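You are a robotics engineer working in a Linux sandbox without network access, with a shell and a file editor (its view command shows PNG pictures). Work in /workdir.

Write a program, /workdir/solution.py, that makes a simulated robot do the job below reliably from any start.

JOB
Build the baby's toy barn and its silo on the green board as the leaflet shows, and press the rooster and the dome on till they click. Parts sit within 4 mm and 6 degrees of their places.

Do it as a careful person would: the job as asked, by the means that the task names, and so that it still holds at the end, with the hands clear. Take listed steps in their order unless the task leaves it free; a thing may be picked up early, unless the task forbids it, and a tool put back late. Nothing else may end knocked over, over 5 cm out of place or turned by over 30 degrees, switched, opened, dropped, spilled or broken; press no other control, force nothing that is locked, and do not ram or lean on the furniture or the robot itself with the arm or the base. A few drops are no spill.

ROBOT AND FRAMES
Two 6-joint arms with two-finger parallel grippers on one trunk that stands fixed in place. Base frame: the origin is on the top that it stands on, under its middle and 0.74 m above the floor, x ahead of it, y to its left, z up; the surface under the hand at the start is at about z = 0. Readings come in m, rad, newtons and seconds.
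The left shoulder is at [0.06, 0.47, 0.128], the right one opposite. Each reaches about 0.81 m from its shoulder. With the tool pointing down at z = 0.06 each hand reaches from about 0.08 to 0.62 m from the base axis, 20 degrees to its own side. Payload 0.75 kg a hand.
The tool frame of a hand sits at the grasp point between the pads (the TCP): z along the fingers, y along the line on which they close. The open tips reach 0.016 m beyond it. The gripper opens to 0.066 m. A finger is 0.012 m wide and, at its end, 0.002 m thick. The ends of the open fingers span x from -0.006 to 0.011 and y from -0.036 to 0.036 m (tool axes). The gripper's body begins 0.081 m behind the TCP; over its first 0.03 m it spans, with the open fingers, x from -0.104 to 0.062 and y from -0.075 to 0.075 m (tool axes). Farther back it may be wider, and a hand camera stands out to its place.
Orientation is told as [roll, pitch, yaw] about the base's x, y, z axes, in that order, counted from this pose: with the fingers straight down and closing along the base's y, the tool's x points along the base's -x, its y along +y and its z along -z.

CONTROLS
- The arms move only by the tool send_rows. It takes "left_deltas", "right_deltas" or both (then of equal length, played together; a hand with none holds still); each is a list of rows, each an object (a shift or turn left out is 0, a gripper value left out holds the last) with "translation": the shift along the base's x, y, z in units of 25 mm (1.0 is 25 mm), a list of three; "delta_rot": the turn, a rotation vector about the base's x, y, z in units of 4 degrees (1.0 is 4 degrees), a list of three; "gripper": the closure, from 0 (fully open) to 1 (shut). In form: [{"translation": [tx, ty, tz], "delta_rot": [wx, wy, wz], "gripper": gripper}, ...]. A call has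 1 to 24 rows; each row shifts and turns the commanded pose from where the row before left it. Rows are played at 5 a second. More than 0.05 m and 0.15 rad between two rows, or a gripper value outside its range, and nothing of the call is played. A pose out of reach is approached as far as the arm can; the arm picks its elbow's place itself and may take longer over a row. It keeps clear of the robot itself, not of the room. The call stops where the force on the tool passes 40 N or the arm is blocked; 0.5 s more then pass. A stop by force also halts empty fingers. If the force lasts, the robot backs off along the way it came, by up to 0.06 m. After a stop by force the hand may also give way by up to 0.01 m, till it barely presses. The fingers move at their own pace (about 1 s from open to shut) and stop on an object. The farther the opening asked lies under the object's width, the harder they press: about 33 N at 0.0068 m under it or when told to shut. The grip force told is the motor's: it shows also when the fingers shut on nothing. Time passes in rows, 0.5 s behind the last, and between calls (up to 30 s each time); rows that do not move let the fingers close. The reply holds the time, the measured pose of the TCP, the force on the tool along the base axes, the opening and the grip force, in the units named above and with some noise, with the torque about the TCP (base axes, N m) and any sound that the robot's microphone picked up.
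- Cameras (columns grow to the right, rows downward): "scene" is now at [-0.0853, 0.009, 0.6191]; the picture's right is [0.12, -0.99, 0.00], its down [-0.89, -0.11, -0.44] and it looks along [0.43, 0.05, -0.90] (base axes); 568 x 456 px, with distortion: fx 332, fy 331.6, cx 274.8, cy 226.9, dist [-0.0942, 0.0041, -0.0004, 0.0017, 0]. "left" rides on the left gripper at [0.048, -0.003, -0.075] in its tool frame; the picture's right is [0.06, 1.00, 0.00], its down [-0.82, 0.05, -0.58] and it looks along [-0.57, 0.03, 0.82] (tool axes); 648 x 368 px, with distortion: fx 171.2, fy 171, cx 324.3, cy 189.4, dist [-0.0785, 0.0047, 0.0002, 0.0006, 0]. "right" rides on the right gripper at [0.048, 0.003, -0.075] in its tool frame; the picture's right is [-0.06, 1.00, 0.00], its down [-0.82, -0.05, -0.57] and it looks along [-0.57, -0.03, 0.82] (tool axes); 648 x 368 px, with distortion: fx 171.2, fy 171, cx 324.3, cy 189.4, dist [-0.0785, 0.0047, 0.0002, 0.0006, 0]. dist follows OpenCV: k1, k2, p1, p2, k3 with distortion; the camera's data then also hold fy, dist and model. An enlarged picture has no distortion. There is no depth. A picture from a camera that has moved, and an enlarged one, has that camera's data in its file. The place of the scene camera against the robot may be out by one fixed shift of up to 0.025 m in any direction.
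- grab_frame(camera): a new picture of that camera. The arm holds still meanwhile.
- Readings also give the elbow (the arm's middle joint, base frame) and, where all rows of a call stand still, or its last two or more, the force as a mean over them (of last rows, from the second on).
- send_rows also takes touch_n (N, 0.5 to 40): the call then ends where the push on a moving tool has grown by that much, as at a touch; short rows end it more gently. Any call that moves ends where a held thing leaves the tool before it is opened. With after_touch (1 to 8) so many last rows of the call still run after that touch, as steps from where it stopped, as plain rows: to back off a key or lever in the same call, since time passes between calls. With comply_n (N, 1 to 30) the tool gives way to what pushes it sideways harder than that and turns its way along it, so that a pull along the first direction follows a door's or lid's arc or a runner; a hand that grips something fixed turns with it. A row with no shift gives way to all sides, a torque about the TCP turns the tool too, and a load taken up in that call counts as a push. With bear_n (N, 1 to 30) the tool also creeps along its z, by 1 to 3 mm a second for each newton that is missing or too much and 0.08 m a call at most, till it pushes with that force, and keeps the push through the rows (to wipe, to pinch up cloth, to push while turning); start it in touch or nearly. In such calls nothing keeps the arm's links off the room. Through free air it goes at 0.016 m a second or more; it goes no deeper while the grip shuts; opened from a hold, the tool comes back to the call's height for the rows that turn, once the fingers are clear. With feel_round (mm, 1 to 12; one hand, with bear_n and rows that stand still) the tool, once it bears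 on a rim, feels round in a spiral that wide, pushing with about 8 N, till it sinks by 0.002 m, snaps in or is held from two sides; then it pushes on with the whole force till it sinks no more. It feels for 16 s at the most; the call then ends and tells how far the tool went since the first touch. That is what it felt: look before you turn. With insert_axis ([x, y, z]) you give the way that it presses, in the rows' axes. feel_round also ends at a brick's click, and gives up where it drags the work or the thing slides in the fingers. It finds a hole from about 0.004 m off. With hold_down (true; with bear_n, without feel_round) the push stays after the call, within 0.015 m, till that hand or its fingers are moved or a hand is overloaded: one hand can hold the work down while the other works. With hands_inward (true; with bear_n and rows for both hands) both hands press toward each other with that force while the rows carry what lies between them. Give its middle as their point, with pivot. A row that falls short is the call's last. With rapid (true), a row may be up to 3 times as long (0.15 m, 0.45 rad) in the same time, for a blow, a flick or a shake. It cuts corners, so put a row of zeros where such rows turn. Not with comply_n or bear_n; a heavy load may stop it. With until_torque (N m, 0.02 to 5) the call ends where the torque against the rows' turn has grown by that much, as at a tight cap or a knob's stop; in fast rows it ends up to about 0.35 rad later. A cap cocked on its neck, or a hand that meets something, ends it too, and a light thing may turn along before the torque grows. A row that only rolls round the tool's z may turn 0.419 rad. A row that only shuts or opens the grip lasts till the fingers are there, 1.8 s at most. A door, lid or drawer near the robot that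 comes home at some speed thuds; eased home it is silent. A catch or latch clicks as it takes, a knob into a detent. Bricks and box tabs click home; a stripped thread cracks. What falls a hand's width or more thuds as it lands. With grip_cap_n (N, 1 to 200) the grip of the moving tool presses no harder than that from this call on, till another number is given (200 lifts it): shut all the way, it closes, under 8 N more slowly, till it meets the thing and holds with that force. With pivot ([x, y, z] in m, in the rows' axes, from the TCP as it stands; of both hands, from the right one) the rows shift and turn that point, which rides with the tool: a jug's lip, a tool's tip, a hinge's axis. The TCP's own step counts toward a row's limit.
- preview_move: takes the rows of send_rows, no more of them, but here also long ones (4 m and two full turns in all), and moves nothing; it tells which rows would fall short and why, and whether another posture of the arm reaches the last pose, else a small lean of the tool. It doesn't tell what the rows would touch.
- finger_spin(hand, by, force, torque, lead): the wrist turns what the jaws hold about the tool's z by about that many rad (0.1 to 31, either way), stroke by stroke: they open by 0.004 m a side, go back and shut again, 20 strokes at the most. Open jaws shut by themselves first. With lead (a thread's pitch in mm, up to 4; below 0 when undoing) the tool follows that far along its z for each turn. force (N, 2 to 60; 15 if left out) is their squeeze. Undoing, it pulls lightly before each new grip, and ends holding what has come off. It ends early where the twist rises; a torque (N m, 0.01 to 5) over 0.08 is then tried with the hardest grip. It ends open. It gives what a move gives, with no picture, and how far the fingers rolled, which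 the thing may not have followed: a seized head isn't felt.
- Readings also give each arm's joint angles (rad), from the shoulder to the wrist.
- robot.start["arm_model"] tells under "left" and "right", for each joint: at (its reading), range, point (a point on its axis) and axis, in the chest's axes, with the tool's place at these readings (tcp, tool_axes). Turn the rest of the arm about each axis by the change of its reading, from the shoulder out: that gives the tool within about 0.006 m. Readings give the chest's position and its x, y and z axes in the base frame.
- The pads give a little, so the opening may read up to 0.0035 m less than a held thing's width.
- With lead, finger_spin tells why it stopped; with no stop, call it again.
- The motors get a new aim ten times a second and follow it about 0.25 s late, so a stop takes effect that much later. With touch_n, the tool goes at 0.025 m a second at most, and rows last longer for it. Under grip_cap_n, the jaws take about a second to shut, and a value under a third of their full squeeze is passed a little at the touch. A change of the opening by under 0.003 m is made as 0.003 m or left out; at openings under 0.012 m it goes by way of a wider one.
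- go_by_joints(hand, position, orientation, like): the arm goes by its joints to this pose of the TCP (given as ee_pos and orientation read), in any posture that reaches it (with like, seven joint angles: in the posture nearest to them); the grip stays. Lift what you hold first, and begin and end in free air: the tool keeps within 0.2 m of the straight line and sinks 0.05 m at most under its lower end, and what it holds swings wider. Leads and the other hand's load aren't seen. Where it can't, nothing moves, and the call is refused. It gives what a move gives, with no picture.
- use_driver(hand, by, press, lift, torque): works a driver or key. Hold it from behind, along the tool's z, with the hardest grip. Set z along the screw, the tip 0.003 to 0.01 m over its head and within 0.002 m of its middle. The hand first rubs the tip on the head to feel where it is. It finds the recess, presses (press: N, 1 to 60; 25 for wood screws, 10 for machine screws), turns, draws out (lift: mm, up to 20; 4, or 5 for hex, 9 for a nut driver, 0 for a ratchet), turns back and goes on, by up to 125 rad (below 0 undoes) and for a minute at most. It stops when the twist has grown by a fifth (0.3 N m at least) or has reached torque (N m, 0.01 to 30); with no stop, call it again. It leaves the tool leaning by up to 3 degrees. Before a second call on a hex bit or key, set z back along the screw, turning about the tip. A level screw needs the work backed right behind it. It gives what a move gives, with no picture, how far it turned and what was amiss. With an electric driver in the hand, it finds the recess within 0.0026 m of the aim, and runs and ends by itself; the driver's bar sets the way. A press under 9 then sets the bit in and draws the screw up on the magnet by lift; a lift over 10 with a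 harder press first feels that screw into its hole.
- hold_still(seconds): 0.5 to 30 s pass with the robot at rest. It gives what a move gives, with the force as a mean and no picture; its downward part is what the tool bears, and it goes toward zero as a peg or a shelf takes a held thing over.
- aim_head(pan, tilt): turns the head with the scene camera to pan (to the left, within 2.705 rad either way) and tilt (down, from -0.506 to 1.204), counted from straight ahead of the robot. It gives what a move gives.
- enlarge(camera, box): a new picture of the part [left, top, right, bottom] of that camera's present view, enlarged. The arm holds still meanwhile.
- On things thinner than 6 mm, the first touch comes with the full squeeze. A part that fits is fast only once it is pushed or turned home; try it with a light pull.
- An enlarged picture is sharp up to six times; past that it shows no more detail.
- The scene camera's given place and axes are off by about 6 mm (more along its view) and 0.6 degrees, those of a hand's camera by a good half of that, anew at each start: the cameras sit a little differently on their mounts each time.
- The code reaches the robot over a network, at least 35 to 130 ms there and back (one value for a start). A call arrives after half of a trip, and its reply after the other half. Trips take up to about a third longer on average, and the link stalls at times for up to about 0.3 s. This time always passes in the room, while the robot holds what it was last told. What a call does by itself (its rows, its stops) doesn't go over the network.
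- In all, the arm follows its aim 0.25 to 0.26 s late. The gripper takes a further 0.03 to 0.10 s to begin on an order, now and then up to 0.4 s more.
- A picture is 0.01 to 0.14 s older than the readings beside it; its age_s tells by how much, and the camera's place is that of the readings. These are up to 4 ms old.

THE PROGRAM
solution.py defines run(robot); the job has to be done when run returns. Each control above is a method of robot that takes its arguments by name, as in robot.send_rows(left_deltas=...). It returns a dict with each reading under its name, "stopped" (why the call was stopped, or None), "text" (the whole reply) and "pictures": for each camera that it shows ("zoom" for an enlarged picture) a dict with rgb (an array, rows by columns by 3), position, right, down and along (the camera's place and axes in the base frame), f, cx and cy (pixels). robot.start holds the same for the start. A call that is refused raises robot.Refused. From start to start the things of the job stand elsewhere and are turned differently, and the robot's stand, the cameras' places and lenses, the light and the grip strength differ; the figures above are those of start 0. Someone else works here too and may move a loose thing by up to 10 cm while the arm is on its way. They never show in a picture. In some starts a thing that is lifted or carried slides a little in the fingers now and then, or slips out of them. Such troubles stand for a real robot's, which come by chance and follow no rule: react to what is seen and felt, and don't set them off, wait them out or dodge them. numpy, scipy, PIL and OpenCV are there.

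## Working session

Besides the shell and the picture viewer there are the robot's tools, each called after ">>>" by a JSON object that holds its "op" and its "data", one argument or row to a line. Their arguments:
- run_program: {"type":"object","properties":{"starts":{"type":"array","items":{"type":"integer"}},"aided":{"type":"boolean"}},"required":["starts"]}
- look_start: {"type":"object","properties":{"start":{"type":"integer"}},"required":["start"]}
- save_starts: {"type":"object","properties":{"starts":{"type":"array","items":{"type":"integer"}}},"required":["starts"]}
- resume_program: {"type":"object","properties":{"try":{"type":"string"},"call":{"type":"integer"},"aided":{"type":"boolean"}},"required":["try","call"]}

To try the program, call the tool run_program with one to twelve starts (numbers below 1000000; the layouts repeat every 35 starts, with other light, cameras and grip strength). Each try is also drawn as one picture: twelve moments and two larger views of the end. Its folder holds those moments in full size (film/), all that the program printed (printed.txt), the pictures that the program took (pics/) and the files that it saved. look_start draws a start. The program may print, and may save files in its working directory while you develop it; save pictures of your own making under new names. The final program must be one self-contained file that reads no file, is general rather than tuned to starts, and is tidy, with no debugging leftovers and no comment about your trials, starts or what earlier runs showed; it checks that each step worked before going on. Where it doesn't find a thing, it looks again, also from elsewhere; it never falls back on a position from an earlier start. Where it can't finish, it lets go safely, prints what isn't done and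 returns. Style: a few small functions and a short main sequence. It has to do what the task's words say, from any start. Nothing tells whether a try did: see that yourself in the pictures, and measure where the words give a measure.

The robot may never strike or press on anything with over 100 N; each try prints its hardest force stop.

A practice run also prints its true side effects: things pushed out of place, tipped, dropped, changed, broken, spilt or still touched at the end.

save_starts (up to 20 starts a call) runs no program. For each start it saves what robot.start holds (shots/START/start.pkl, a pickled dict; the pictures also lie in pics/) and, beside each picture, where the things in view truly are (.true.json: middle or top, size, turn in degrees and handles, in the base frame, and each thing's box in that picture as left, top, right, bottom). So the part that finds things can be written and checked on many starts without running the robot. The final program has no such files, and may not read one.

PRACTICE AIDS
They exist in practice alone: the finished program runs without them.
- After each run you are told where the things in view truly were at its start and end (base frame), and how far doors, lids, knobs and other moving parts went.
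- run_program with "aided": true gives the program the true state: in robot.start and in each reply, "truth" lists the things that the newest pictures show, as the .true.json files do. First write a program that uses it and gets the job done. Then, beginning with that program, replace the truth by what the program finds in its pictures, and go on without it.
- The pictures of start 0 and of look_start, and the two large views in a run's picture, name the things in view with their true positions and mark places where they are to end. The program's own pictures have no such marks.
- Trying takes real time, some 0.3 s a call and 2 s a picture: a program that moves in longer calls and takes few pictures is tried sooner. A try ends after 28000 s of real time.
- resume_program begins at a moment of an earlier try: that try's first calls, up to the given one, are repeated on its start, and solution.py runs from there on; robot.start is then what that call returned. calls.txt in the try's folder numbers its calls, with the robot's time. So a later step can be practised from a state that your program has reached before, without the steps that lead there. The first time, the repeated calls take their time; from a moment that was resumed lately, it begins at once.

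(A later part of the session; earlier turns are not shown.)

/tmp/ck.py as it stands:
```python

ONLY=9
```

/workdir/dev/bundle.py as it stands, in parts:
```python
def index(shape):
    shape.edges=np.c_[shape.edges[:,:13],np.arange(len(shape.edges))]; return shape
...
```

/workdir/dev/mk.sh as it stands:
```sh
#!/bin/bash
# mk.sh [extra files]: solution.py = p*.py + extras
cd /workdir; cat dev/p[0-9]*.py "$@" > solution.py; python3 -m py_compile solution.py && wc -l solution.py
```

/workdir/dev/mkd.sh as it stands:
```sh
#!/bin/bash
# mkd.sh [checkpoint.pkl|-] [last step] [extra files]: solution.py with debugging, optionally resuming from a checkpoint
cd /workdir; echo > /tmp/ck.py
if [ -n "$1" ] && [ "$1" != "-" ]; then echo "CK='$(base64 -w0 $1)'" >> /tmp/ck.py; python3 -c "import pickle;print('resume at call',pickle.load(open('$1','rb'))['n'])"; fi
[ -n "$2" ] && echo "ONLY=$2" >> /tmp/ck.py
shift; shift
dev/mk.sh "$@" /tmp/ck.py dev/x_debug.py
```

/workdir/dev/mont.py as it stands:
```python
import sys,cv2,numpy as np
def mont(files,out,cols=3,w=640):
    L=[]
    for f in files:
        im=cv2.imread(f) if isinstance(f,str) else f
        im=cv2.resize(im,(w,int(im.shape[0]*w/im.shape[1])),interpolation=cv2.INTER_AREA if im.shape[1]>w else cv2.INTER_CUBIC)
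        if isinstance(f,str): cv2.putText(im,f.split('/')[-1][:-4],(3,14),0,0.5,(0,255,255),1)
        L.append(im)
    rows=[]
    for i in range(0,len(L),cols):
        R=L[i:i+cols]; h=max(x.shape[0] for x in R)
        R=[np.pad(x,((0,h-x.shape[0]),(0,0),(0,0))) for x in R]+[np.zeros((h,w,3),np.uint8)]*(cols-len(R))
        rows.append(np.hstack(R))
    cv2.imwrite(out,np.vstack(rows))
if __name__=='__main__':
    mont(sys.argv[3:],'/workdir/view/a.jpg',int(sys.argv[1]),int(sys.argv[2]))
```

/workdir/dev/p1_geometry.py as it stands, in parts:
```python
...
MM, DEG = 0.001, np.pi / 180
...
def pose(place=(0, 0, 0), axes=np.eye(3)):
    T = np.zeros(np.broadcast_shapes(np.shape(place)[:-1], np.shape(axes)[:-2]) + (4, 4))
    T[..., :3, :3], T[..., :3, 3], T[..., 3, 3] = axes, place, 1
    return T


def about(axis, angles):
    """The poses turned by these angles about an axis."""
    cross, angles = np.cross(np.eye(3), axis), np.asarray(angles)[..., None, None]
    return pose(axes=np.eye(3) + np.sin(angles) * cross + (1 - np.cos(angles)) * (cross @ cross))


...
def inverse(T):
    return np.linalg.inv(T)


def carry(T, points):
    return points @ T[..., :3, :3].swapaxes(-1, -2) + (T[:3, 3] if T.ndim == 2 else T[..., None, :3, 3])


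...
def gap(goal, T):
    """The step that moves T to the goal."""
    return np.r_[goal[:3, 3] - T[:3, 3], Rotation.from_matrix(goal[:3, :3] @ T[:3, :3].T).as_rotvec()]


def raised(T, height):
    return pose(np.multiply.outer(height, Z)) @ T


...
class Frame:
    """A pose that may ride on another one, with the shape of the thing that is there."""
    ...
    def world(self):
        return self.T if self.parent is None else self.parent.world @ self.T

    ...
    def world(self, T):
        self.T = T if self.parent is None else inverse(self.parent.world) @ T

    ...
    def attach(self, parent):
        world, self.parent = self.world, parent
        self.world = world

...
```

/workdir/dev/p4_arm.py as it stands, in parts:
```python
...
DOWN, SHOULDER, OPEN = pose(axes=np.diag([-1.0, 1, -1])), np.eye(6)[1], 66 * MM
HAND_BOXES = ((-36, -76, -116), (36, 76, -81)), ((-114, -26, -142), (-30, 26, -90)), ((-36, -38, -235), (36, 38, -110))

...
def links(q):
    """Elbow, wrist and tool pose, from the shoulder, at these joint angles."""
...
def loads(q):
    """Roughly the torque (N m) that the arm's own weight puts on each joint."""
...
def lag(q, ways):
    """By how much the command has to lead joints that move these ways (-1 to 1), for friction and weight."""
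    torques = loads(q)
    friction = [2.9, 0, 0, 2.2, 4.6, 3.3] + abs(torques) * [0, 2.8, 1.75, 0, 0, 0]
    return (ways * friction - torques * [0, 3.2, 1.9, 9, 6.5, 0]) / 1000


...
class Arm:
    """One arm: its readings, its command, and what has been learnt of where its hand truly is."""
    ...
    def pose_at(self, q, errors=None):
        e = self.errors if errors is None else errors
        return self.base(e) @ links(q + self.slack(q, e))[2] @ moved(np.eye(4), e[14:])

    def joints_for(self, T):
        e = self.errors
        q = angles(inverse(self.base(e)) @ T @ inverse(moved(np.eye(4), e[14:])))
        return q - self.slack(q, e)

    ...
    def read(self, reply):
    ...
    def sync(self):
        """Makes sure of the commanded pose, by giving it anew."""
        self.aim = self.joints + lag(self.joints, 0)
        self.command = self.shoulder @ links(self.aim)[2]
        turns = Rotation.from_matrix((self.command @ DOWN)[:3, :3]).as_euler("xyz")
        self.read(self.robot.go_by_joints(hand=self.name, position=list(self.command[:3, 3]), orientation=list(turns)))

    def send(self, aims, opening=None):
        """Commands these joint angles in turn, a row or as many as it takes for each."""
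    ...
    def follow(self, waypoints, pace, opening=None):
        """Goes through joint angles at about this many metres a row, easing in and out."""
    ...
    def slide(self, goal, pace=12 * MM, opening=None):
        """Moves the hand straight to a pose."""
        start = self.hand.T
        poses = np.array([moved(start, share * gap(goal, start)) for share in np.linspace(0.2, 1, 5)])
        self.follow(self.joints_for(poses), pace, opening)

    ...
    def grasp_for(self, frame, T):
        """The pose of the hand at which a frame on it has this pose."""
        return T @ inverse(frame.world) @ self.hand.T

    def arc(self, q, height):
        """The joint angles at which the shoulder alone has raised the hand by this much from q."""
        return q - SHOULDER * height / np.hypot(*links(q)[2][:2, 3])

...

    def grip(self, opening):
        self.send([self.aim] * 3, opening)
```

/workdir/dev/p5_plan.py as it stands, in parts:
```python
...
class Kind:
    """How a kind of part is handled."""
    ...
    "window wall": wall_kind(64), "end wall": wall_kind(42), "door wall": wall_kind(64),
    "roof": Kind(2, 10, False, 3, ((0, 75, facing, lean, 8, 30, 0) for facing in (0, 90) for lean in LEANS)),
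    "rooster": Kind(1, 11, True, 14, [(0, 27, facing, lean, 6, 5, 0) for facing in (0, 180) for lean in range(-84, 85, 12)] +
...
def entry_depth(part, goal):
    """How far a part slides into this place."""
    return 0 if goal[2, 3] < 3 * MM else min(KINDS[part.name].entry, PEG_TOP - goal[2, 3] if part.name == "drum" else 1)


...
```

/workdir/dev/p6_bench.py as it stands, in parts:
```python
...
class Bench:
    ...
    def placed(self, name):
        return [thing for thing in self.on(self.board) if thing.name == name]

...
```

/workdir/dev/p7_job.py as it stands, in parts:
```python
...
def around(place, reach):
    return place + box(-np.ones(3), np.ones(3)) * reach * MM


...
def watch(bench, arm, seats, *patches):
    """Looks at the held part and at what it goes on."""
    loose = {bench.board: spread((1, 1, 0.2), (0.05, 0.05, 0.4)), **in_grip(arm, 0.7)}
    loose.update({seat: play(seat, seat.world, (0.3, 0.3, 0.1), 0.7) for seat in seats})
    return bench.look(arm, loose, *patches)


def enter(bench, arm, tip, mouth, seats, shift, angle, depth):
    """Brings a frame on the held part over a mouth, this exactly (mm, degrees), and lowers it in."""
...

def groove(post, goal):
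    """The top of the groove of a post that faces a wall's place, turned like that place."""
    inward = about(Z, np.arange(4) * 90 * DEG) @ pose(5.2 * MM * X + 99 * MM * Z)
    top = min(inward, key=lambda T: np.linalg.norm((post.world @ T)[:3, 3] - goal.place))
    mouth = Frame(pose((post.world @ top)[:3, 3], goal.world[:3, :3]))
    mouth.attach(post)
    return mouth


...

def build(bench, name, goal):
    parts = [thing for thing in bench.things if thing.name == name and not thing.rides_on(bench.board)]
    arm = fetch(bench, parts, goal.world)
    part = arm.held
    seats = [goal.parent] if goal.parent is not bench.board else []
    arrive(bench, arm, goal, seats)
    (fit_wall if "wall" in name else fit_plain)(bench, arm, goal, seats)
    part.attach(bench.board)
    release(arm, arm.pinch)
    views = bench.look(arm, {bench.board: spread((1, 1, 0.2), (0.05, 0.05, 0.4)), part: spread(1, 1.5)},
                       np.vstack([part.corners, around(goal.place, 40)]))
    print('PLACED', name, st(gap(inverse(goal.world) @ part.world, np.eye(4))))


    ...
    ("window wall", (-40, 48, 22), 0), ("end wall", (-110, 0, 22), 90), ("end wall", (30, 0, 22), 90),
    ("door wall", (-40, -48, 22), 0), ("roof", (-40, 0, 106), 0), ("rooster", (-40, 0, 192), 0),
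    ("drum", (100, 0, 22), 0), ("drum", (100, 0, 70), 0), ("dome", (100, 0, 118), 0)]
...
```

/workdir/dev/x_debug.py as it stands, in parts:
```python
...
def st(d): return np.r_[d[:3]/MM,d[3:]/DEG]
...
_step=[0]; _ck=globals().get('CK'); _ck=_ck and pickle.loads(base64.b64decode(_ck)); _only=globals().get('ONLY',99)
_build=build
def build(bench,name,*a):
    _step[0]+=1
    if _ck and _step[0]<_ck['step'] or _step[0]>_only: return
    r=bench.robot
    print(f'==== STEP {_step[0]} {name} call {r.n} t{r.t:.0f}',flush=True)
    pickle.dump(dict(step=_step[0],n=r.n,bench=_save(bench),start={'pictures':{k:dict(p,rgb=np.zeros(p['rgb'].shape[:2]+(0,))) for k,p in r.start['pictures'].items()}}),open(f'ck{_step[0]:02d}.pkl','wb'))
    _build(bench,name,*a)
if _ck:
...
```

View /workdir/view/a.jpg

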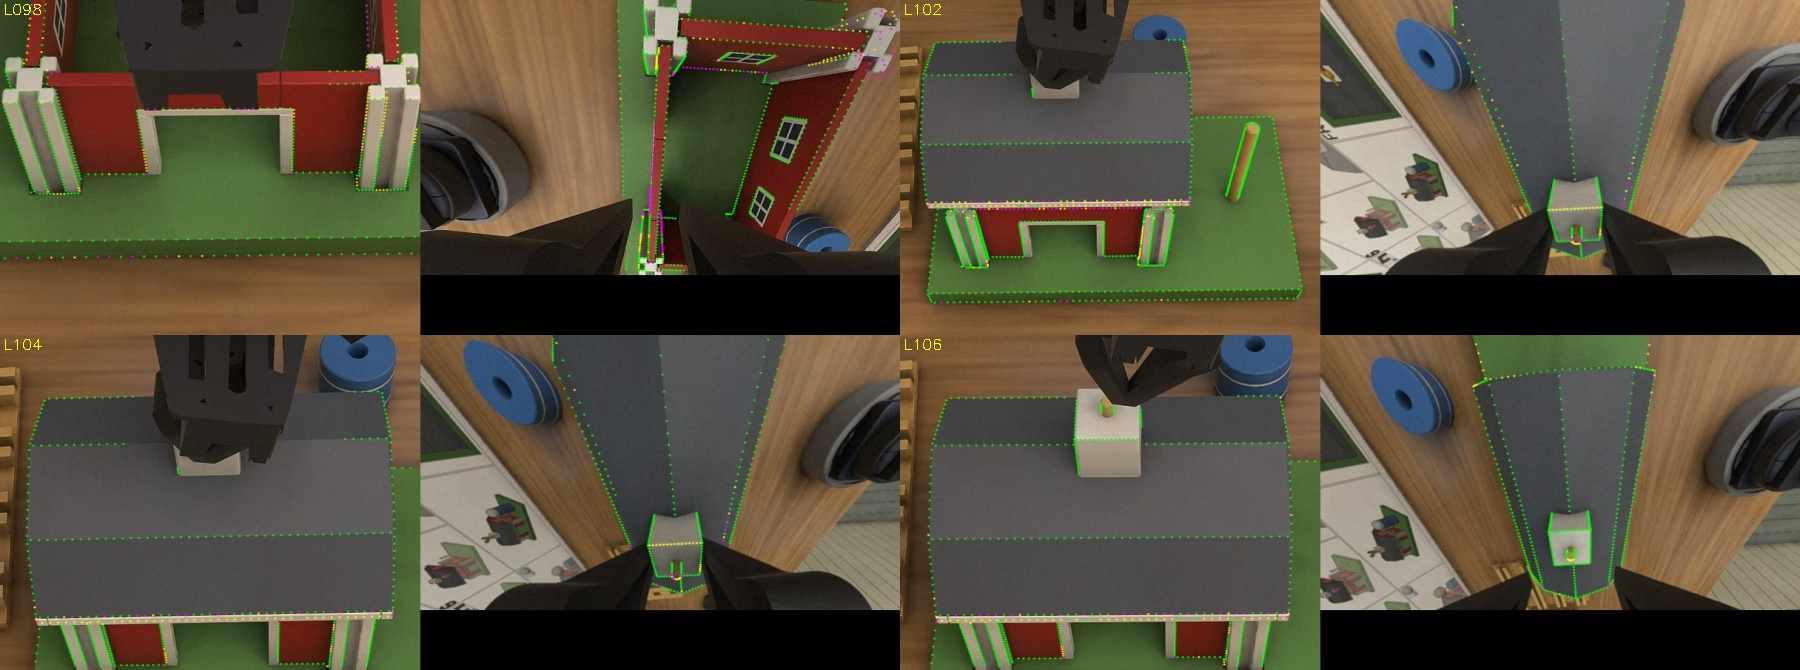

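```bash
cd /workdir; cat > dev/x_press.py <<'E'


def run(robot):
    np.set_printoptions(precision=1, suppress=True, linewidth=200)
    arms=[Arm(robot,'left'),Arm(robot,'right')]; log=[]
    for arm in arms:
        arm.sync(); arm.follow([arm.arc(arm.joints, 0.1), arm.home], 36 * MM, 0)
    arm=arms[0]
    for place,rot in (((0.10,0.17),(0,0,0)),((0.12,0.10),(-0.5,0.4,-1.0)),((0.14,0.2),(0.3,-0.5,-1.0))):
        T=pose((*place,0.15))@about(X,rot[0])@about(Y,rot[1])@about(Z,rot[2])@DOWN
        q=arm.joints_for(T); arm.follow([arm.arc(q,0.1),q],30*MM)
        arm.slide(raised(T,-0.13))
        for d in list(range(0,50,6))+[36,24,12,0]:
            G=raised(T,-0.135-d*MM); q=arm.joints_for(G)
            r=None
            try: arm.send([q+lag(q,0)]*3)
            except Mishap as m: print(m); break
            r=robot.hold_still(seconds=0.5); arm.read(r)
            log.append((arm.aim,arm.joints,arm.force,np.array(r['left_ft_torque'])))
            print(d,arm.hand.place*1000,arm.force,np.array(r['left_ft_torque'])*100,(arm.aim-arm.joints)*1000)
            if arm.force[2]>27: break
        arm.slide(T)
    import pickle; pickle.dump(log,open('log.pkl','wb'))
E
dev/mk.sh dev/x_press.py
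```

```text
1532 solution.py
```

>>> {"op": "run_program", "data": {
  "starts": [29],
  "aided": true
}}

```text
start 29: the program ran to its end; ended at 64 s after 33 calls; force stops 1, the hardest at 41 N; side effects: none; picture: runs/015_start29/film.png
truly, at the start (base frame, m): barn board middle [0.237, -0.015, 0.065], turned -90.0 degrees; window wall middle [0.386, 0.237, 0.05], turned -85.0 degrees; end wall middle [0.336, 0.233, 0.05], turned -85.0 degrees; end wall middle [0.286, 0.229, 0.05], turned -85.0 degrees; door wall middle [0.237, 0.225, 0.05], turned -85.0 degrees; corner post middle [0.271, 0.364, 0.055], turned -84.0 degrees; corner post middle [0.327, 0.37, 0.055], turned -84.0 degrees; corner post middle [0.383, 0.376, 0.055], turned -84.0 degrees; corner post middle [0.438, 0.382, 0.055], turned -84.0 degrees; barn roof middle [0.39, -0.315, 0.049], turned -90.0 degrees; silo drum middle [0.138, -0.219, 0.024], turned -143.0 degrees; silo drum middle [0.393, -0.061, 0.024], turned -56.0 degrees; rooster vane middle [0.53, -0.243, 0.006], turned 92.0 degrees; silo dome middle [0.193, -0.324, 0.017], turned -96.0 degrees; slotted stand middle [0.311, 0.231, 0.011], turned -85.0 degrees; barn leaflet middle [0.595, 0.049, 0.133], turned -91.0 degrees
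truly, at the end (base frame, m): barn board middle [0.237, -0.015, 0.065], turned -90.0 degrees; window wall middle [0.386, 0.237, 0.05], turned -85.0 degrees; end wall middle [0.336, 0.233, 0.05], turned -85.0 degrees; end wall middle [0.286, 0.229, 0.05], turned -85.0 degrees; door wall middle [0.237, 0.225, 0.05], turned -85.0 degrees; corner post middle [0.271, 0.364, 0.055], turned -84.0 degrees; corner post middle [0.327, 0.37, 0.055], turned -84.0 degrees; corner post middle [0.383, 0.376, 0.055], turned -84.0 degrees; corner post middle [0.438, 0.382, 0.055], turned -84.0 degrees; barn roof middle [0.39, -0.315, 0.049], turned -90.0 degrees; silo drum middle [0.138, -0.219, 0.024], turned -143.0 degrees; silo drum middle [0.393, -0.061, 0.024], turned -56.0 degrees; rooster vane middle [0.53, -0.243, 0.006], turned 92.0 degrees; silo dome middle [0.193, -0.324, 0.017], turned -96.0 degrees; slotted stand middle [0.311, 0.231, 0.011], turned -85.0 degrees; post holder middle [0.355, 0.373, 0.01], turned -84.0 degrees
0 [ 99.7 166.7  20.2] [-0.5  0.5  1.7] [ 6. -2.  0.] [ 3.  -1.2  0.5 -1.3 -2.4  3.8]
6 [100.1 166.1  15.3] [-0.9  0.7 11.2] [16.  9. -4.] [ 1.9  0.1  3.8 -1.2 -7.   2.8]
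12 [100.1 166.1  15.3] [ 0.3  8.6 29. ] [ 33.  28. -14.] [  1.7  17.4   7.4  -0.7 -25.    2.1]
0 [121.2  97.8  21. ] [ 0.5 -0.1  1.9] [ 6. 12. -8.] [-0.8 -2.3 -0.  -8.  -2.7  9.3]
6 [121.4  96.8  17. ] [1.9 2.7 7.8] [ 10.   4. -13.] [-0.4  2.7 -0.  -4.6 -1.8  8. ]
12 [121.4  96.9  17. ] [ 3.8 14.3 23.6] [ 32.  22. -25.] [ -4.   20.2  -3.3  -4.5 -11.    6.4]
the left arm was stopped: stopped in row 3 (left hand): the force on the tool passed its limit at 41 N (the readings are from after the stop); the commanded pose is now the measured one
0 [139.  197.4  19.4] [-0.6 -0.5  3.1] [11. -5.  7.] [ 1.2 -1.4  0.8  7.1 -1.2 -8. ]
6 [138.8 196.9  16.8] [-3.7  0.  13.4] [24.  6. 12.] [  2.1   7.1   4.    9.6 -10.8 -12. ]
12 [138.3 196.7  16.4] [-7.4  5.2 30.8] [50.  4. 24.] [  6.6  23.7   4.3   9.3 -24.1 -13.1]
```

```bash
cd /workdir; cat > dev/v5.py <<'E'
exec(open('/workdir/dev/lib.py').read())
L=pickle.load(open('runs/015_start29/log.pkl','rb'))
for aim,q,F,M in L:
    T=links(q)[2]; J=np.array([gap(links(q+1e-5*e)[2],T) for e in np.eye(6)]).T*1e5
    tau=-J.T@np.r_[F,M]; print(tau,(aim-q)*1000, loads(q), lag(q,0)*1000)
E
python3 dev/v5.py
```

```text
[ 0.13  0.4   0.1   0.04 -0.16 -0.  ] [ 2.99 -1.16  0.45 -1.25 -2.39  3.82] [ 0.    4.42  2.78 -0.    0.01  0.  ] [  0.   -14.14  -5.28   0.01  -0.09   0.  ]
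[ 0.29  3.17  1.97  0.13 -0.3  -0.04] [ 1.94  0.15  3.77 -1.25 -7.01  2.78] [ 0.    4.46  2.73 -0.    0.01  0.  ] [  0.   -14.26  -5.19   0.01  -0.09   0.  ]
[-0.3   7.57  2.6  -0.13 -1.95 -0.14] [  1.68  17.42   7.41  -0.7  -24.95   2.14] [ 0.    4.45  2.73 -0.    0.02  0.  ] [  0.   -14.24  -5.2    0.    -0.11   0.  ]
[-0.1   0.61  0.47  0.12 -0.14  0.01] [-0.77 -2.25 -0.02 -7.98 -2.69  9.31] [ 0.    5.04  2.65  0.31 -0.2   0.  ] [  0.   -16.13  -5.03  -2.8    1.28   0.  ]
[-0.74  2.54  1.14  0.12 -0.33 -0.05] [-0.44  2.7  -0.01 -4.62 -1.85  8.01] [ 0.    5.07  2.61  0.31 -0.21  0.  ] [  0.   -16.22  -4.95  -2.76   1.35   0.  ]
[-2.05  6.92  0.9  -0.07 -1.78  0.03] [ -4.04  20.16  -3.34  -4.51 -10.96   6.4 ] [ 0.    5.05  2.59  0.31 -0.22  0.  ] [  0.   -16.17  -4.93  -2.77   1.42   0.  ]
[ 0.13  0.78  0.55 -0.12 -0.27  0.02] [ 1.23 -1.43  0.8   7.05 -1.2  -7.96] [ 0.    4.71  2.29 -0.28 -0.36  0.  ] [  0.   -15.06  -4.35   2.48   2.34   0.  ]
[ 0.89  3.39  1.8  -0.14 -1.11 -0.03] [  2.14   7.15   4.01   9.58 -10.79 -11.97] [ 0.    4.73  2.27 -0.27 -0.36  0.  ] [  0.   -15.13  -4.31   2.46   2.35   0.  ]
[ 1.38  7.24  2.13 -0.19 -3.49 -0.05] [  6.61  23.7    4.27   9.28 -24.11 -13.12] [ 0.    4.72  2.26 -0.27 -0.36  0.  ] [  0.   -15.11  -4.3    2.47   2.35   0.  ]
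```

```bash
cd /workdir; python3 - <<'E'
p='dev/p4_arm.py'; s=open(p).read()
s=s.replace('''    def grip(self, opening):''','''    def push(self, frame, goal, force):
        """Leads a frame on the hand to a pose, and beyond it by what makes it press straight down with a force."""
        q, ride = self.joints_for(self.grasp_for(frame, goal)), inverse(self.hand.T) @ frame.world
        drops = np.array([(goal - self.pose_at(q + 1e-4 * e) @ ride)[2, 3] for e in np.eye(6)]) * 1e4
        self.send([q + lag(q, np.tanh(drops / 0.1)) + self.bias + GIVE * drops * force] * 2)

    def grip(self, opening):''')
s=s.replace('''HAND_BOXES =''','''GIVE = np.array([3, 3.8, 2.2, 9, 7, 10]) / 1000        # how far each joint yields, in rad per N m
HAND_BOXES =''')
open(p,'w').write(s)
p='dev/p5_plan.py'; s=open(p).read()
s=s.replace('"roof": Kind(2, 10,','"roof": Kind(2, 6,')
open(p,'w').write(s)
p='dev/p7_job.py'; s=open(p).read()
s=s.replace("(-40, 0, 106)","(-40, 0, 101)").replace("(-40, 0, 192)","(-40, 0, 187)")
s=s.replace('''def groove(post, goal):''','''def fit_click(bench, arm, goal, seats):
    part = arm.held
    mouth = Frame(pose(entry_depth(part, goal.world) * Z), goal)
    enter(bench, arm, part, mouth, seats, (0.4, 0.4, 1.5), (1, 1, 1.5), 5 * MM)
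    arm.heard = ""
    for force in range(4, 33, 4):
        arm.push(part, raised(goal.world, part.place[2] - goal.place[2]), force)
        print('   push', force, st(gap(inverse(goal.world) @ part.world, np.eye(4))), 'F', arm.force)
        watch(bench, arm, seats, np.vstack([part.corners, around(goal.place, 40)]))
        if "click" in arm.heard:
            break
    arm.push(part, part.world, 0)


def groove(post, goal):''')
s=s.replace('''    (fit_wall if "wall" in name else fit_plain)(bench, arm, goal, seats)''','''    (fit_wall if "wall" in name else fit_click if name in ("rooster", "dome") else fit_plain)(bench, arm, goal, seats)''')
s=s.replace('''def build(bench, name, goal):
''','''def build(bench, name, goal):
    if name == "rooster":
        roof = bench.placed("roof")[0]
        goal = Frame(pose(carry(roof.world, 86 * MM * Z), goal.world[:3, :3]))
        goal.attach(roof)
''')
open(p,'w').write(s)
p='dev/x_debug.py'; s=open(p).read()
s=s.replace('''    if _ck and _step[0]<_ck['step'] or _step[0]>_only: return''','''    if _ck and _step[0]<_ck['step'] or _step[0]>_only+1: return''')
s=s.replace('''    _build(bench,name,*a)''','''    if _step[0]<=_only: _build(bench,name,*a)''')
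open(p,'w').write(s)
E
dev/mkd.sh runs/014_start29/ck09.pkl
```

```text
resume at call 415
1642 solution.py
```

>>> {"op": "resume_program", "data": {
  "try": "014_start29",
  "call": 415,
  "aided": true
}}

```text
start 29: the program ran to its end; ended at 603 s after 88 calls; force stops 1, the hardest at 46 N; side effects: barn vane is still touched; picture: runs/016_start29/film.png
truly, at the start (base frame, m): barn board middle [0.237, -0.015, 0.065], turned -90.0 degrees; window wall middle [0.386, 0.237, 0.05], turned -85.0 degrees; end wall middle [0.336, 0.233, 0.05], turned -85.0 degrees; end wall middle [0.286, 0.229, 0.05], turned -85.0 degrees; door wall middle [0.237, 0.225, 0.05], turned -85.0 degrees; corner post middle [0.271, 0.364, 0.055], turned -84.0 degrees; corner post middle [0.327, 0.37, 0.055], turned -84.0 degrees; corner post middle [0.383, 0.376, 0.055], turned -84.0 degrees; corner post middle [0.438, 0.382, 0.055], turned -84.0 degrees; barn roof middle [0.39, -0.315, 0.049], turned -90.0 degrees; silo drum middle [0.138, -0.219, 0.024], turned -143.0 degrees; silo drum middle [0.393, -0.061, 0.024], turned -56.0 degrees; rooster vane middle [0.53, -0.243, 0.006], turned 92.0 degrees; silo dome middle [0.193, -0.324, 0.017], turned -96.0 degrees; slotted stand middle [0.311, 0.231, 0.011], turned -85.0 degrees; barn leaflet middle [0.595, 0.049, 0.133], turned -91.0 degrees
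truly, at the end (base frame, m): barn board middle [0.237, -0.014, 0.065], turned -90.0 degrees; window wall middle [0.285, 0.028, 0.065], turned 90.0 degrees; end wall middle [0.238, 0.097, 0.064], turned 0.0 degrees; end wall middle [0.238, -0.042, 0.064], turned 0.0 degrees; door wall middle [0.189, 0.028, 0.066], turned -90.0 degrees; corner post middle [0.189, -0.042, 0.061], turned -1.0 degrees; corner post middle [0.286, -0.043, 0.059], turned -1.0 degrees; corner post middle [0.189, 0.097, 0.058], turned 90.0 degrees; corner post middle [0.285, 0.097, 0.058], turned 90.0 degrees; barn roof middle [0.237, 0.032, 0.151], turned -91.0 degrees; silo drum middle [0.138, -0.219, 0.024], turned -143.0 degrees; silo drum middle [0.393, -0.061, 0.024], turned -56.0 degrees; rooster vane middle [0.238, 0.036, 0.216], turned -91.0 degrees; silo dome middle [0.193, -0.324, 0.017], turned -96.0 degrees; slotted stand middle [0.311, 0.231, 0.011], turned -85.0 degrees; barn leaflet middle [0.595, 0.049, 0.133], turned -91.0 degrees
.8 24.8]
L021 c495 t596 l cpu0.8 hand[-0.  0.3 -0.2 -0.1 0. -0. ] board[0.2 1.9 0.1 -0.  0. -0. ]0.50/4 roost[-0.6 -0.1 -0. -0. -1.  0. ]0.65/164 roof[-0.2 0.  0.  0. -0.1 -0. ]0.99/374
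   push 20 [-2.6  0.7 -0.3  0.5  0.4 -1.2] F [-2.9 -5.1 21.6]
L022 c498 t598 l cpu0.8 hand[-0.1 -0.1 -0.1 0.1 -0. -0. ] board[0.7 1.3 0.1 -0.  0.  0.4]0.67/18 roost[-0.9 -0. -0.3 -0. -1. -0. ]0.58/163 roof[-0.1 -0.1 0.  0. -0.2 -0.3]0.99/365
   push 24 [-4.  -0.  -0.6  0.5  1.1 -1.4] F [-4.6 -5.7 26.5]
L023 c501 t600 l cpu0.8 hand[0.7 0.1 -0.5 -0.1 -0.1 -0. ] board[0.5 1.5 0.2 0.  0. -0. ]0.25/20 roost[-1.2 -0. -0.7 -0. -0.2 -0.1]0.56/153 roof[-0.1 0.  0.1 0.1 -0.7 0.1]0.99/354
  STOPPED t: 601.9 | left_ee_pos: [0.2406, 0.0396, 0.223] | left_orientation: [-0.011, -0.126, -1.587] | left_contact_force: [-2.0, 5.2, 0.1] | left_ft_torque: [-0.21, -0.04, 0.03] | left_width: 0.0048 | left_grip_force: 32.8 | left_joint angles: [1.147, 0.302, 0.0, 1.189, 0.063, 1.543, -0.44] | left_elbow: [0.1201, 0.3369, 
Traceback (most recent call last):
  File "solution.py", line 1641, in run
    try: _run(Spy(robot))
         ~~~~^^^^^^^^^^^^
  File "solution.py", line 1532, in run
    build(bench, name, Frame(pose(np.array(place) * MM) @ about(Z, yaw * DEG), bench.board))
    ~~~~~^^^^^^^^^^^^^^^^^^^^^^^^^^^^^^^^^^^^^^^^^^^^^^^^^^^^^^^^^^^^^^^^^^^^^^^^^^^^^^^^^^^
  File "solution.py", line 1633, in build
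    if _step[0]<=_only: _build(bench,name,*a)
                        ~~~~~~^^^^^^^^^^^^^^^
  File "solution.py", line 1503, in build
    (fit_wall if "wall" in name else fit_click if name in ("rooster", "dome") else fit_plain)(bench, arm, goal, seats)
    ~~~~~~~~~~~~~~~~~~~~~~~~~~~~~~~~~~~~~~~~~~~~~~~~~~~~~~~~~~~~~~~~~~~~~~~~~~~~~~~~~~~~~~~~~^^^^^^^^^^^^^^^^^^^^^^^^^
  File "solution.py", line 1460, in fit_click
    arm.push(part, raised(goal.world, part.place[2] - goal.place[2]), force)
    ~~~~~~~~^^^^^^^^^^^^^^^^^^^^^^^^^^^^^^^^^^^^^^^^^^^^^^^^^^^^^^^^^^^^^^^^
  File "solution.py", line 824, in push
    self.send([q + lag(q, np.tanh(drops / 0.1)) + self.bias + GIVE * drops * force] * 2)
    ~~~~~~~~~^^^^^^^^^^^^^^^^^^^^^^^^^^^^^^^^^^^^^^^^^^^^^^^^^^^^^^^^^^^^^^^^^^^^^^^^^^^
  File "solution.py", line 768, in send
    raise Mishap(f"the {self.name} arm was stopped: {reply['stopped']}")
<run_path>.Mishap: the left arm was stopped: stopped in row 2 (left hand): the force on the tool passed its limit at 46 N (the readings are from after the stop); the commanded pose is now the measured one
```

```bash
cd /workdir; sed -n '/STEP 10/,/STOPPED/p' runs/016_start29/printed.txt | cut -c1-220;  python3 dev/mont.py 2 900 runs/016_start29/L0{09,11,12,13,14,16,19,23}.jpg
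```

```text
==== STEP 10 rooster call 444 t531
LEG rooster right cost 7.7 passed True spot False axis [-0.  -1.   0.2] [ 0.  10.4  1.6]
L008 c447 t537 r cpu0.3 hand[1.2 -1.4 -0.3 0.1 -0.3 -0. ] roost[-0.9 0.3 0.9 0.2 -0.1 0.1]0.92/388
L009 c450 t540 r cpu0.3 hand[0.1 0.3 0.4 -0. -0. -0.1] roost[0.  0. -0.  0.1 -0. -0. ]0.90/371
     settle 0 z0.2
L010 c455 t546 r cpu0.2 hand[-0.2 -0.1 0.2 0.  0.1 -0.1] roost[0.3 -0.2 -0.  0. -0.8 0.4]0.82/217
L011 c459 t558 r cpu0.2 hand[1.1 -0.3 -1.7 -0.2 0.4 0.2] roost[0.5 -0. -0.6 0.  0.7 -0.1]0.77/364
L012 c463 t564 l cpu0.3 hand[0.2 -1.1 -0.7 0.1 -0.1 -0.1] roost[-1.9 -1.  0.9 0.2 -0.2 0.4]0.73/380
L013 c466 t566 l cpu0.3 hand[-0.3 0.7 1.1 -0.2 0.1 0.1] roost[0. -0.1 0.2 -0.1 0.2 -0.1]0.74/378
     settle 0 z0.5
L014 c473 t578 l cpu0.2 hand[0.6 -0.2 -1.5 0.2 -0.1 -0.1] roost[0.3 0.1 0.8 0.2 0.3 -0.1]0.77/211
L015 c476 t581 l cpu1.0 hand[-0.5 0.1 0.8 -0.2 -0.2 -0.3] board[-0.1 -0.1 0. -0.  0. -0. ]0.95/333 roost[-0.3 0.3 0. -0.2 -0.9 0.4]0.71/208
   miss [ 1.   1.2 16.3  0.3 -0.3 -0.8]
     settle 1 y3.7 y0.9
L016 c480 t585 l cpu1.0 hand[0.1 -0.2 -0.2 -0. -0.1 0.1] board[-0.  0.  0.  0.  0. -0.1]0.89/9 roost[0.1 -0.1 0.1 0.1 0.6 0. ]0.62/208 roof[-0. -0.1 0.  0. -0.  0.1]0.90/613
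   miss [ 0.2  0.4  0.3 -0.1  0.7  0.1]
L017 c483 t588 l cpu1.0 hand[0.3 0.1 -0.3 0.  0.1 0. ] board[-0.1 -0.3 0.1 0.  0. -0.1]1.00/9 roost[-0.1 -0. -0.3 0. -0.3 0. ]0.59/205 roof[0.6 0.4 0. -0.1 0.  0.2]0.90/596
   sunk [ 0.3  0.6 -6.  -0.3  1.1  0. ] F [-2.4  4.8  0.2]
   push 4 [-0.5  0.8  1.3 -0.1  0.9  0.1] F [ 1.4 -4.8 15.1]
L018 c486 t590 l cpu0.8 hand[-0.4 -0.3 0.  0.1 0. -0. ] board[-0.1 0.5 -0. -0. -0.  0. ]0.00/4 roost[0.1 -0.1 0.1 0.1 0.2 -0. ]0.52/203 roof[-0. -0. -0. 0. 0. -0.]0.98/393
   push 8 [-0.7  0.5  1.1  0.2  0.5 -0.7] F [ 2.7 -7.4 19.8]
L019 c489 t592 l cpu0.7 hand[-0.  0.1 0.  0.  0.1 -0. ] board[-0.1 0.5 0. -0. -0. -0. ]0.00/0 roost[-0.2 -0.  0.  0. -0.4 0. ]0.59/203 roof[-0. -0.  0.  0.  0. -0.1]0.99/383
  SOUND heard: snap
   push 12 [-1.6  0.4  0.3  0.1  0.5 -1. ] F [-3.  -0.5 17.4]
L020 c492 t594 l cpu0.7 hand[0.1 -0.2 -0.2 0.1 -0.1 0. ] board[0.2 1.  0. -0.  0. -0. ]0.00/0 roost[-0.3 -0.1 0.  0.1 -0.4 -0.1]0.61/166 roof[-0.1 0.  0. -0. -0. -0.1]0.99/379
   push 16 [-2.4  0.4  0.2  0.3  0.9 -1. ] F [-1.9 -5.8 24.8]
L021 c495 t596 l cpu0.8 hand[-0.  0.3 -0.2 -0.1 0. -0. ] board[0.2 1.9 0.1 -0.  0. -0. ]0.50/4 roost[-0.6 -0.1 -0. -0. -1.  0. ]0.65/164 roof[-0.2 0.  0.  0. -0.1 -0. ]0.99/374
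   push 20 [-2.6  0.7 -0.3  0.5  0.4 -1.2] F [-2.9 -5.1 21.6]
L022 c498 t598 l cpu0.8 hand[-0.1 -0.1 -0.1 0.1 -0. -0. ] board[0.7 1.3 0.1 -0.  0.  0.4]0.67/18 roost[-0.9 -0. -0.3 -0. -1. -0. ]0.58/163 roof[-0.1 -0.1 0.  0. -0.2 -0.3]0.99/365
   push 24 [-4.  -0.  -0.6  0.5  1.1 -1.4] F [-4.6 -5.7 26.5]
L023 c501 t600 l cpu0.8 hand[0.7 0.1 -0.5 -0.1 -0.1 -0. ] board[0.5 1.5 0.2 0.  0. -0. ]0.25/20 roost[-1.2 -0. -0.7 -0. -0.2 -0.1]0.56/153 roof[-0.1 0.  0.1 0.1 -0.7 0.1]0.99/354
  STOPPED t: 601.9 | left_ee_pos: [0.2406, 0.0396, 0.223] | left_orientation: [-0.011, -0.126, -1.587] | left_contact_force: [-2.0, 5.2, 0.1] | left_ft_torque: [-0.21, -0.04, 0.03] | left_width: 0.0048 | left_grip_force:
```

View /workdir/view/a.jpg

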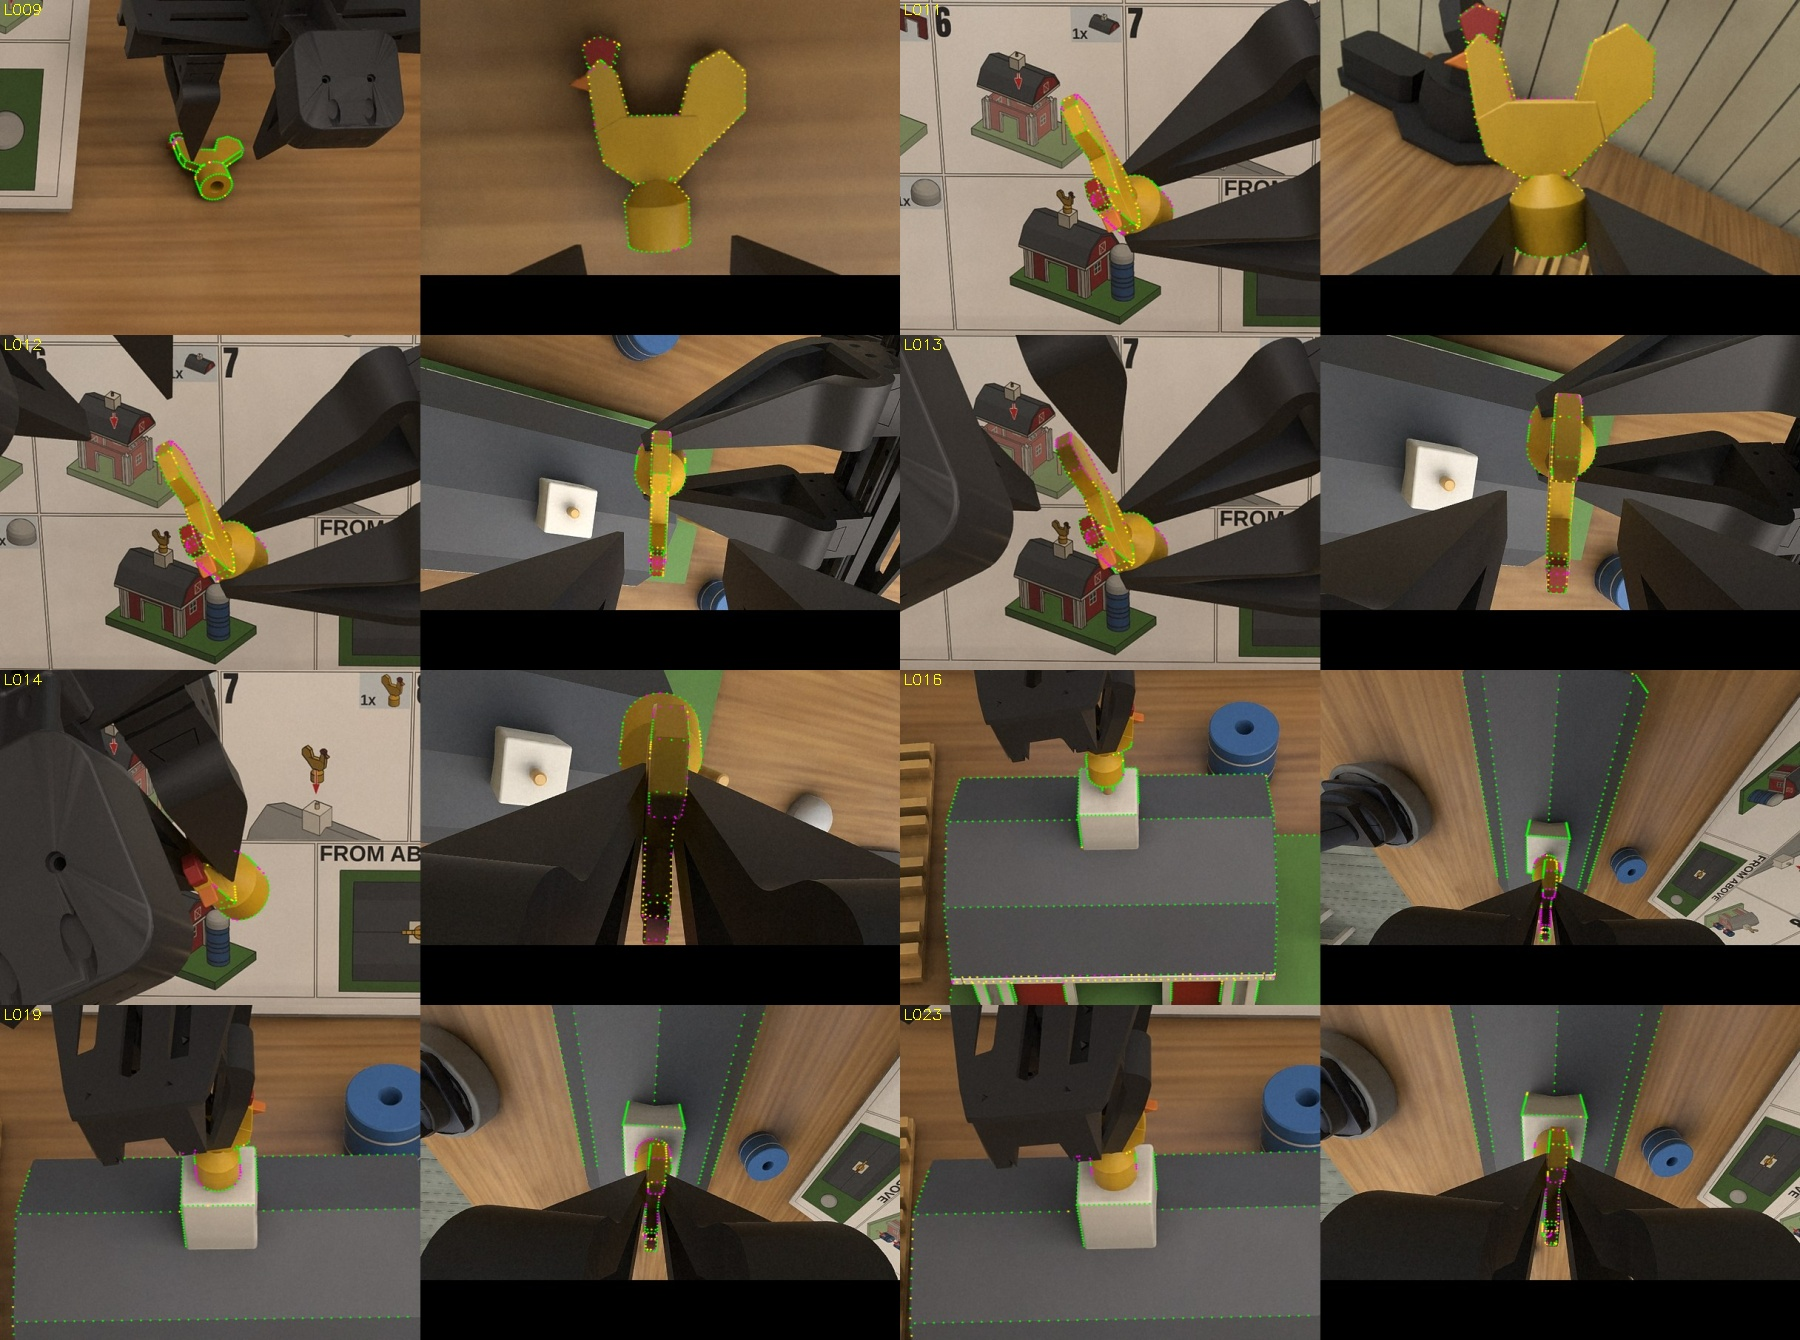

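```bash
cd /workdir; python3 - <<'E'
p='dev/p7_job.py'; s=open(p).read()
a=s.index('    arm.heard = ""\n'); b=s.index('def groove(')
s=s[:a]+'''    arm.heard, seat, aim = "", goal.world, goal.world
    for force in range(0, 31, 3):
        aim = raised(pose(0.5 * (seat - part.world)[:3, 3] * [1, 1, 0]) @ aim, part.place[2] - aim[2, 3])
        arm.push(part, aim, force)
        print('   push', force, st(gap(inverse(seat) @ part.world, np.eye(4))), 'F', arm.force)
        if "snap" in arm.heard or "click" in arm.heard:
            break
    arm.push(part, raised(seat, part.place[2] - seat[2, 3]), 0)


'''+s[b:]
open(p,'w').write(s)
E
dev/mkd.sh runs/014_start29/ck09.pkl
```

```text
resume at call 415
1642 solution.py
```

>>> {"op": "resume_program", "data": {
  "try": "014_start29",
  "call": 415,
  "aided": true
}}

```text
start 29: the program ran to its end; ended at 809 s after 274 calls; force stops 0; side effects: none; picture: runs/017_start29/film.png
truly, at the start (base frame, m): barn board middle [0.237, -0.015, 0.065], turned -90.0 degrees; window wall middle [0.386, 0.237, 0.05], turned -85.0 degrees; end wall middle [0.336, 0.233, 0.05], turned -85.0 degrees; end wall middle [0.286, 0.229, 0.05], turned -85.0 degrees; door wall middle [0.237, 0.225, 0.05], turned -85.0 degrees; corner post middle [0.271, 0.364, 0.055], turned -84.0 degrees; corner post middle [0.327, 0.37, 0.055], turned -84.0 degrees; corner post middle [0.383, 0.376, 0.055], turned -84.0 degrees; corner post middle [0.438, 0.382, 0.055], turned -84.0 degrees; barn roof middle [0.39, -0.315, 0.049], turned -90.0 degrees; silo drum middle [0.138, -0.219, 0.024], turned -143.0 degrees; silo drum middle [0.393, -0.061, 0.024], turned -56.0 degrees; rooster vane middle [0.53, -0.243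, 0.006], turned 92.0 degrees; silo dome middle [0.193, -0.324, 0.017], turned -96.0 degrees; slotted stand middle [0.311, 0.231, 0.011], turned -85.0 degrees; barn leaflet middle [0.595, 0.049, 0.133], turned -91.0 degrees
truly, at the end (base frame, m): barn board middle [0.237, -0.014, 0.065], turned -90.0 degrees; window wall middle [0.285, 0.026, 0.064], turned 90.0 degrees; end wall middle [0.237, 0.095, 0.064], turned 0.0 degrees; end wall middle [0.238, -0.045, 0.064], turned 0.0 degrees; door wall middle [0.189, 0.026, 0.064], turned -90.0 degrees; corner post middle [0.189, -0.045, 0.058], turned 0.0 degrees; corner post middle [0.286, -0.044, 0.058], turned 0.0 degrees; corner post middle [0.189, 0.095, 0.058], turned 91.0 degrees; corner post middle [0.285, 0.096, 0.058], turned 90.0 degrees; barn roof middle [0.237, 0.026, 0.149], turned -90.0 degrees; silo drum middle [0.238, -0.114, 0.046], turned -173.0 degrees; silo drum middle [0.238, -0.114, 0.094], turned -65.0 degrees; rooster vane middle [0.237, 0.029, 0.214], turned -90.0 degrees; silo dome middle [0.238, -0.114, 0.135], turned 15.0 degrees; post holder middle [0.353, 0.373, 0.01], turned -84.0 degrees; slotted stand middle [0.311, 0.231, 0.011], turned -85.0 degrees
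7 0. -0.1 -0.  0.7 -0. ]0.86/205
   miss [-0.4  0.3  0.8 -0.7  0.8  0.4]
L041 c646 t759 r cpu0.6 hand[-0.5 -0.3 0.1 0. -0. -0.1] board[-0.1 0.  0. -0. -0.  0. ]0.80/69 drum[0.  0. -0. -0.  0.1 0. ]0.82/205
   sunk [-0.6 -0.1 -4.9 -1.2  1.3  0.2] F [-0.5 -0.3  0.9]
   lower [-0.6 -0.1 54.3 -1.2  1.3  0.2] F [-0.5 -0.3  0.9]
L042 c649 t762 r cpu0.6 hand[0. -0.1 0.1 0.  0.  0.2] board[-0.1 -0.1 0. -0.  0.  0. ]0.94/71 drum[-0.5 0.  0.  0. -0.6 0. ]0.86/204
   lower [-0.  -0.4 26.9 -0.3 -0.2 -0. ] F [1.8 0.2 2.5]
L043 c652 t765 r cpu0.7 hand[-0.1 0.1 -0. -0. -0.1 -0.1] board[0.1 0. -0. -0.  0.  0. ]0.85/110 drum[-0.1 0.1 0.1 -0.  0.1 -0. ]0.84/192
   lower [0.1 0.5 0.3 0.5 0.3 0.1] F [-0.9 -1.2  8.2]
L044 c656 t769 r cpu0.7 hand[-0.1 0.3 -0.1 -0.1 -0.1 -0. ] board[-0.  0. -0.1 0.  0.  0.1]0.93/147 drum[0.1 0.1 -0.1 -0.1 -0. -0.1]0.79/178
PLACED drum [0.2 0.4 0.2 0.5 0.4 0.1]
==== STEP 13 dome call 656 t769
LEG dome right cost 3.4 passed False spot False axis [ 0.  0. -1.] [ 2.3 -0.9 20. ]
L045 c659 t774 r cpu0.2 hand[-0.  0.9 -0.1 0.  0.  0.1] dome[-0.2 0.1 0.3 -0. -0.  0.4]1.00/146
L046 c662 t776 r cpu0.2 hand[0.3 -0.  0. -0.1 -0.1 -0. ] dome[0.1 -0.1 -0.2 -0. -0.1 0. ]1.00/133
     settle 0 y0.7
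L047 c667 t782 r cpu0.1 hand[-0. -0.1 0.2 0.1 0. -0. ] dome[0.1 -0.1 0.1 0. -0.1 -0. ]0.97/119
L048 c670 t787 r cpu1.0 hand[-0.3 -0.1 -0.8 -0.1 0.3 -0. ] board[0.1 0.  0.1 0.  0. -0. ]0.97/280 dome[0.1 0. -0.1 0.  0.2 0. ]0.94/90
   miss [-0.5  0.3 17.9  0.8  0.5  0.2]
     settle 0 z0.4
L049 c673 t790 r cpu0.7 hand[-0. -0.4 0.4 0. -0.  0. ] board[0.1 0. -0.1 -0. -0. -0. ]1.00/51 dome[-0.1 -0.  0.1 0.  0.1 -0. ]0.90/91
   miss [-0.2  0.1  0.9 -0.   0.1  0.1]
L050 c676 t792 r cpu0.7 hand[-0.3 -0.7 0.7 -0.2 -0.1 -0. ] board[0.1 0.1 0.  0. -0.  0. ]1.00/49 dome[-0. -0. -0. -0. -0. -0.]0.84/88
   sunk [-1.6  0.3 -5.8  0.4  0.8  0.2] F [ 1.3 -0.2  1.9]
   push 0 [-1.4 -0.1  4.5  0.1  0.8  0.2] F [-0.6 -0.3  2.6]
   push 3 [-1.3  0.   2.4  0.1  0.7  0.2] F [-1.4 -1.5  3.2]
   push 6 [-1.4  0.   1.9  0.1  0.7  0.2] F [-0.8 -3.6 10.4]
   push 9 [-1.5 -0.   1.7  0.1  0.7  0.2] F [-3.3 -5.2 15.2]
   push 12 [-1.5 -0.   1.7  0.1  0.7  0.3] F [-3. -7. 16.]
   push 15 [-1.4 -0.1  1.6  0.1  0.7  0.3] F [-3.5 -9.2 17.6]
  SOUND heard: snap
   push 18 [-1.9 -0.1  0.6  0.1  0.9  0.4] F [ -8.2 -14.5  17. ]
L051 c688 t804 r cpu0.8 hand[0.1 0.5 -0.2 0.3 0.  0. ] board[-0.1 0.1 -0. -0. -0. -0.1]0.98/116 dome[-1. -0.2 -0.2 0.6 -0.6 0.1]0.97/116
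PLACED dome [-0.9 -0.3  0.3 -0.1  1.5  0.4]
```

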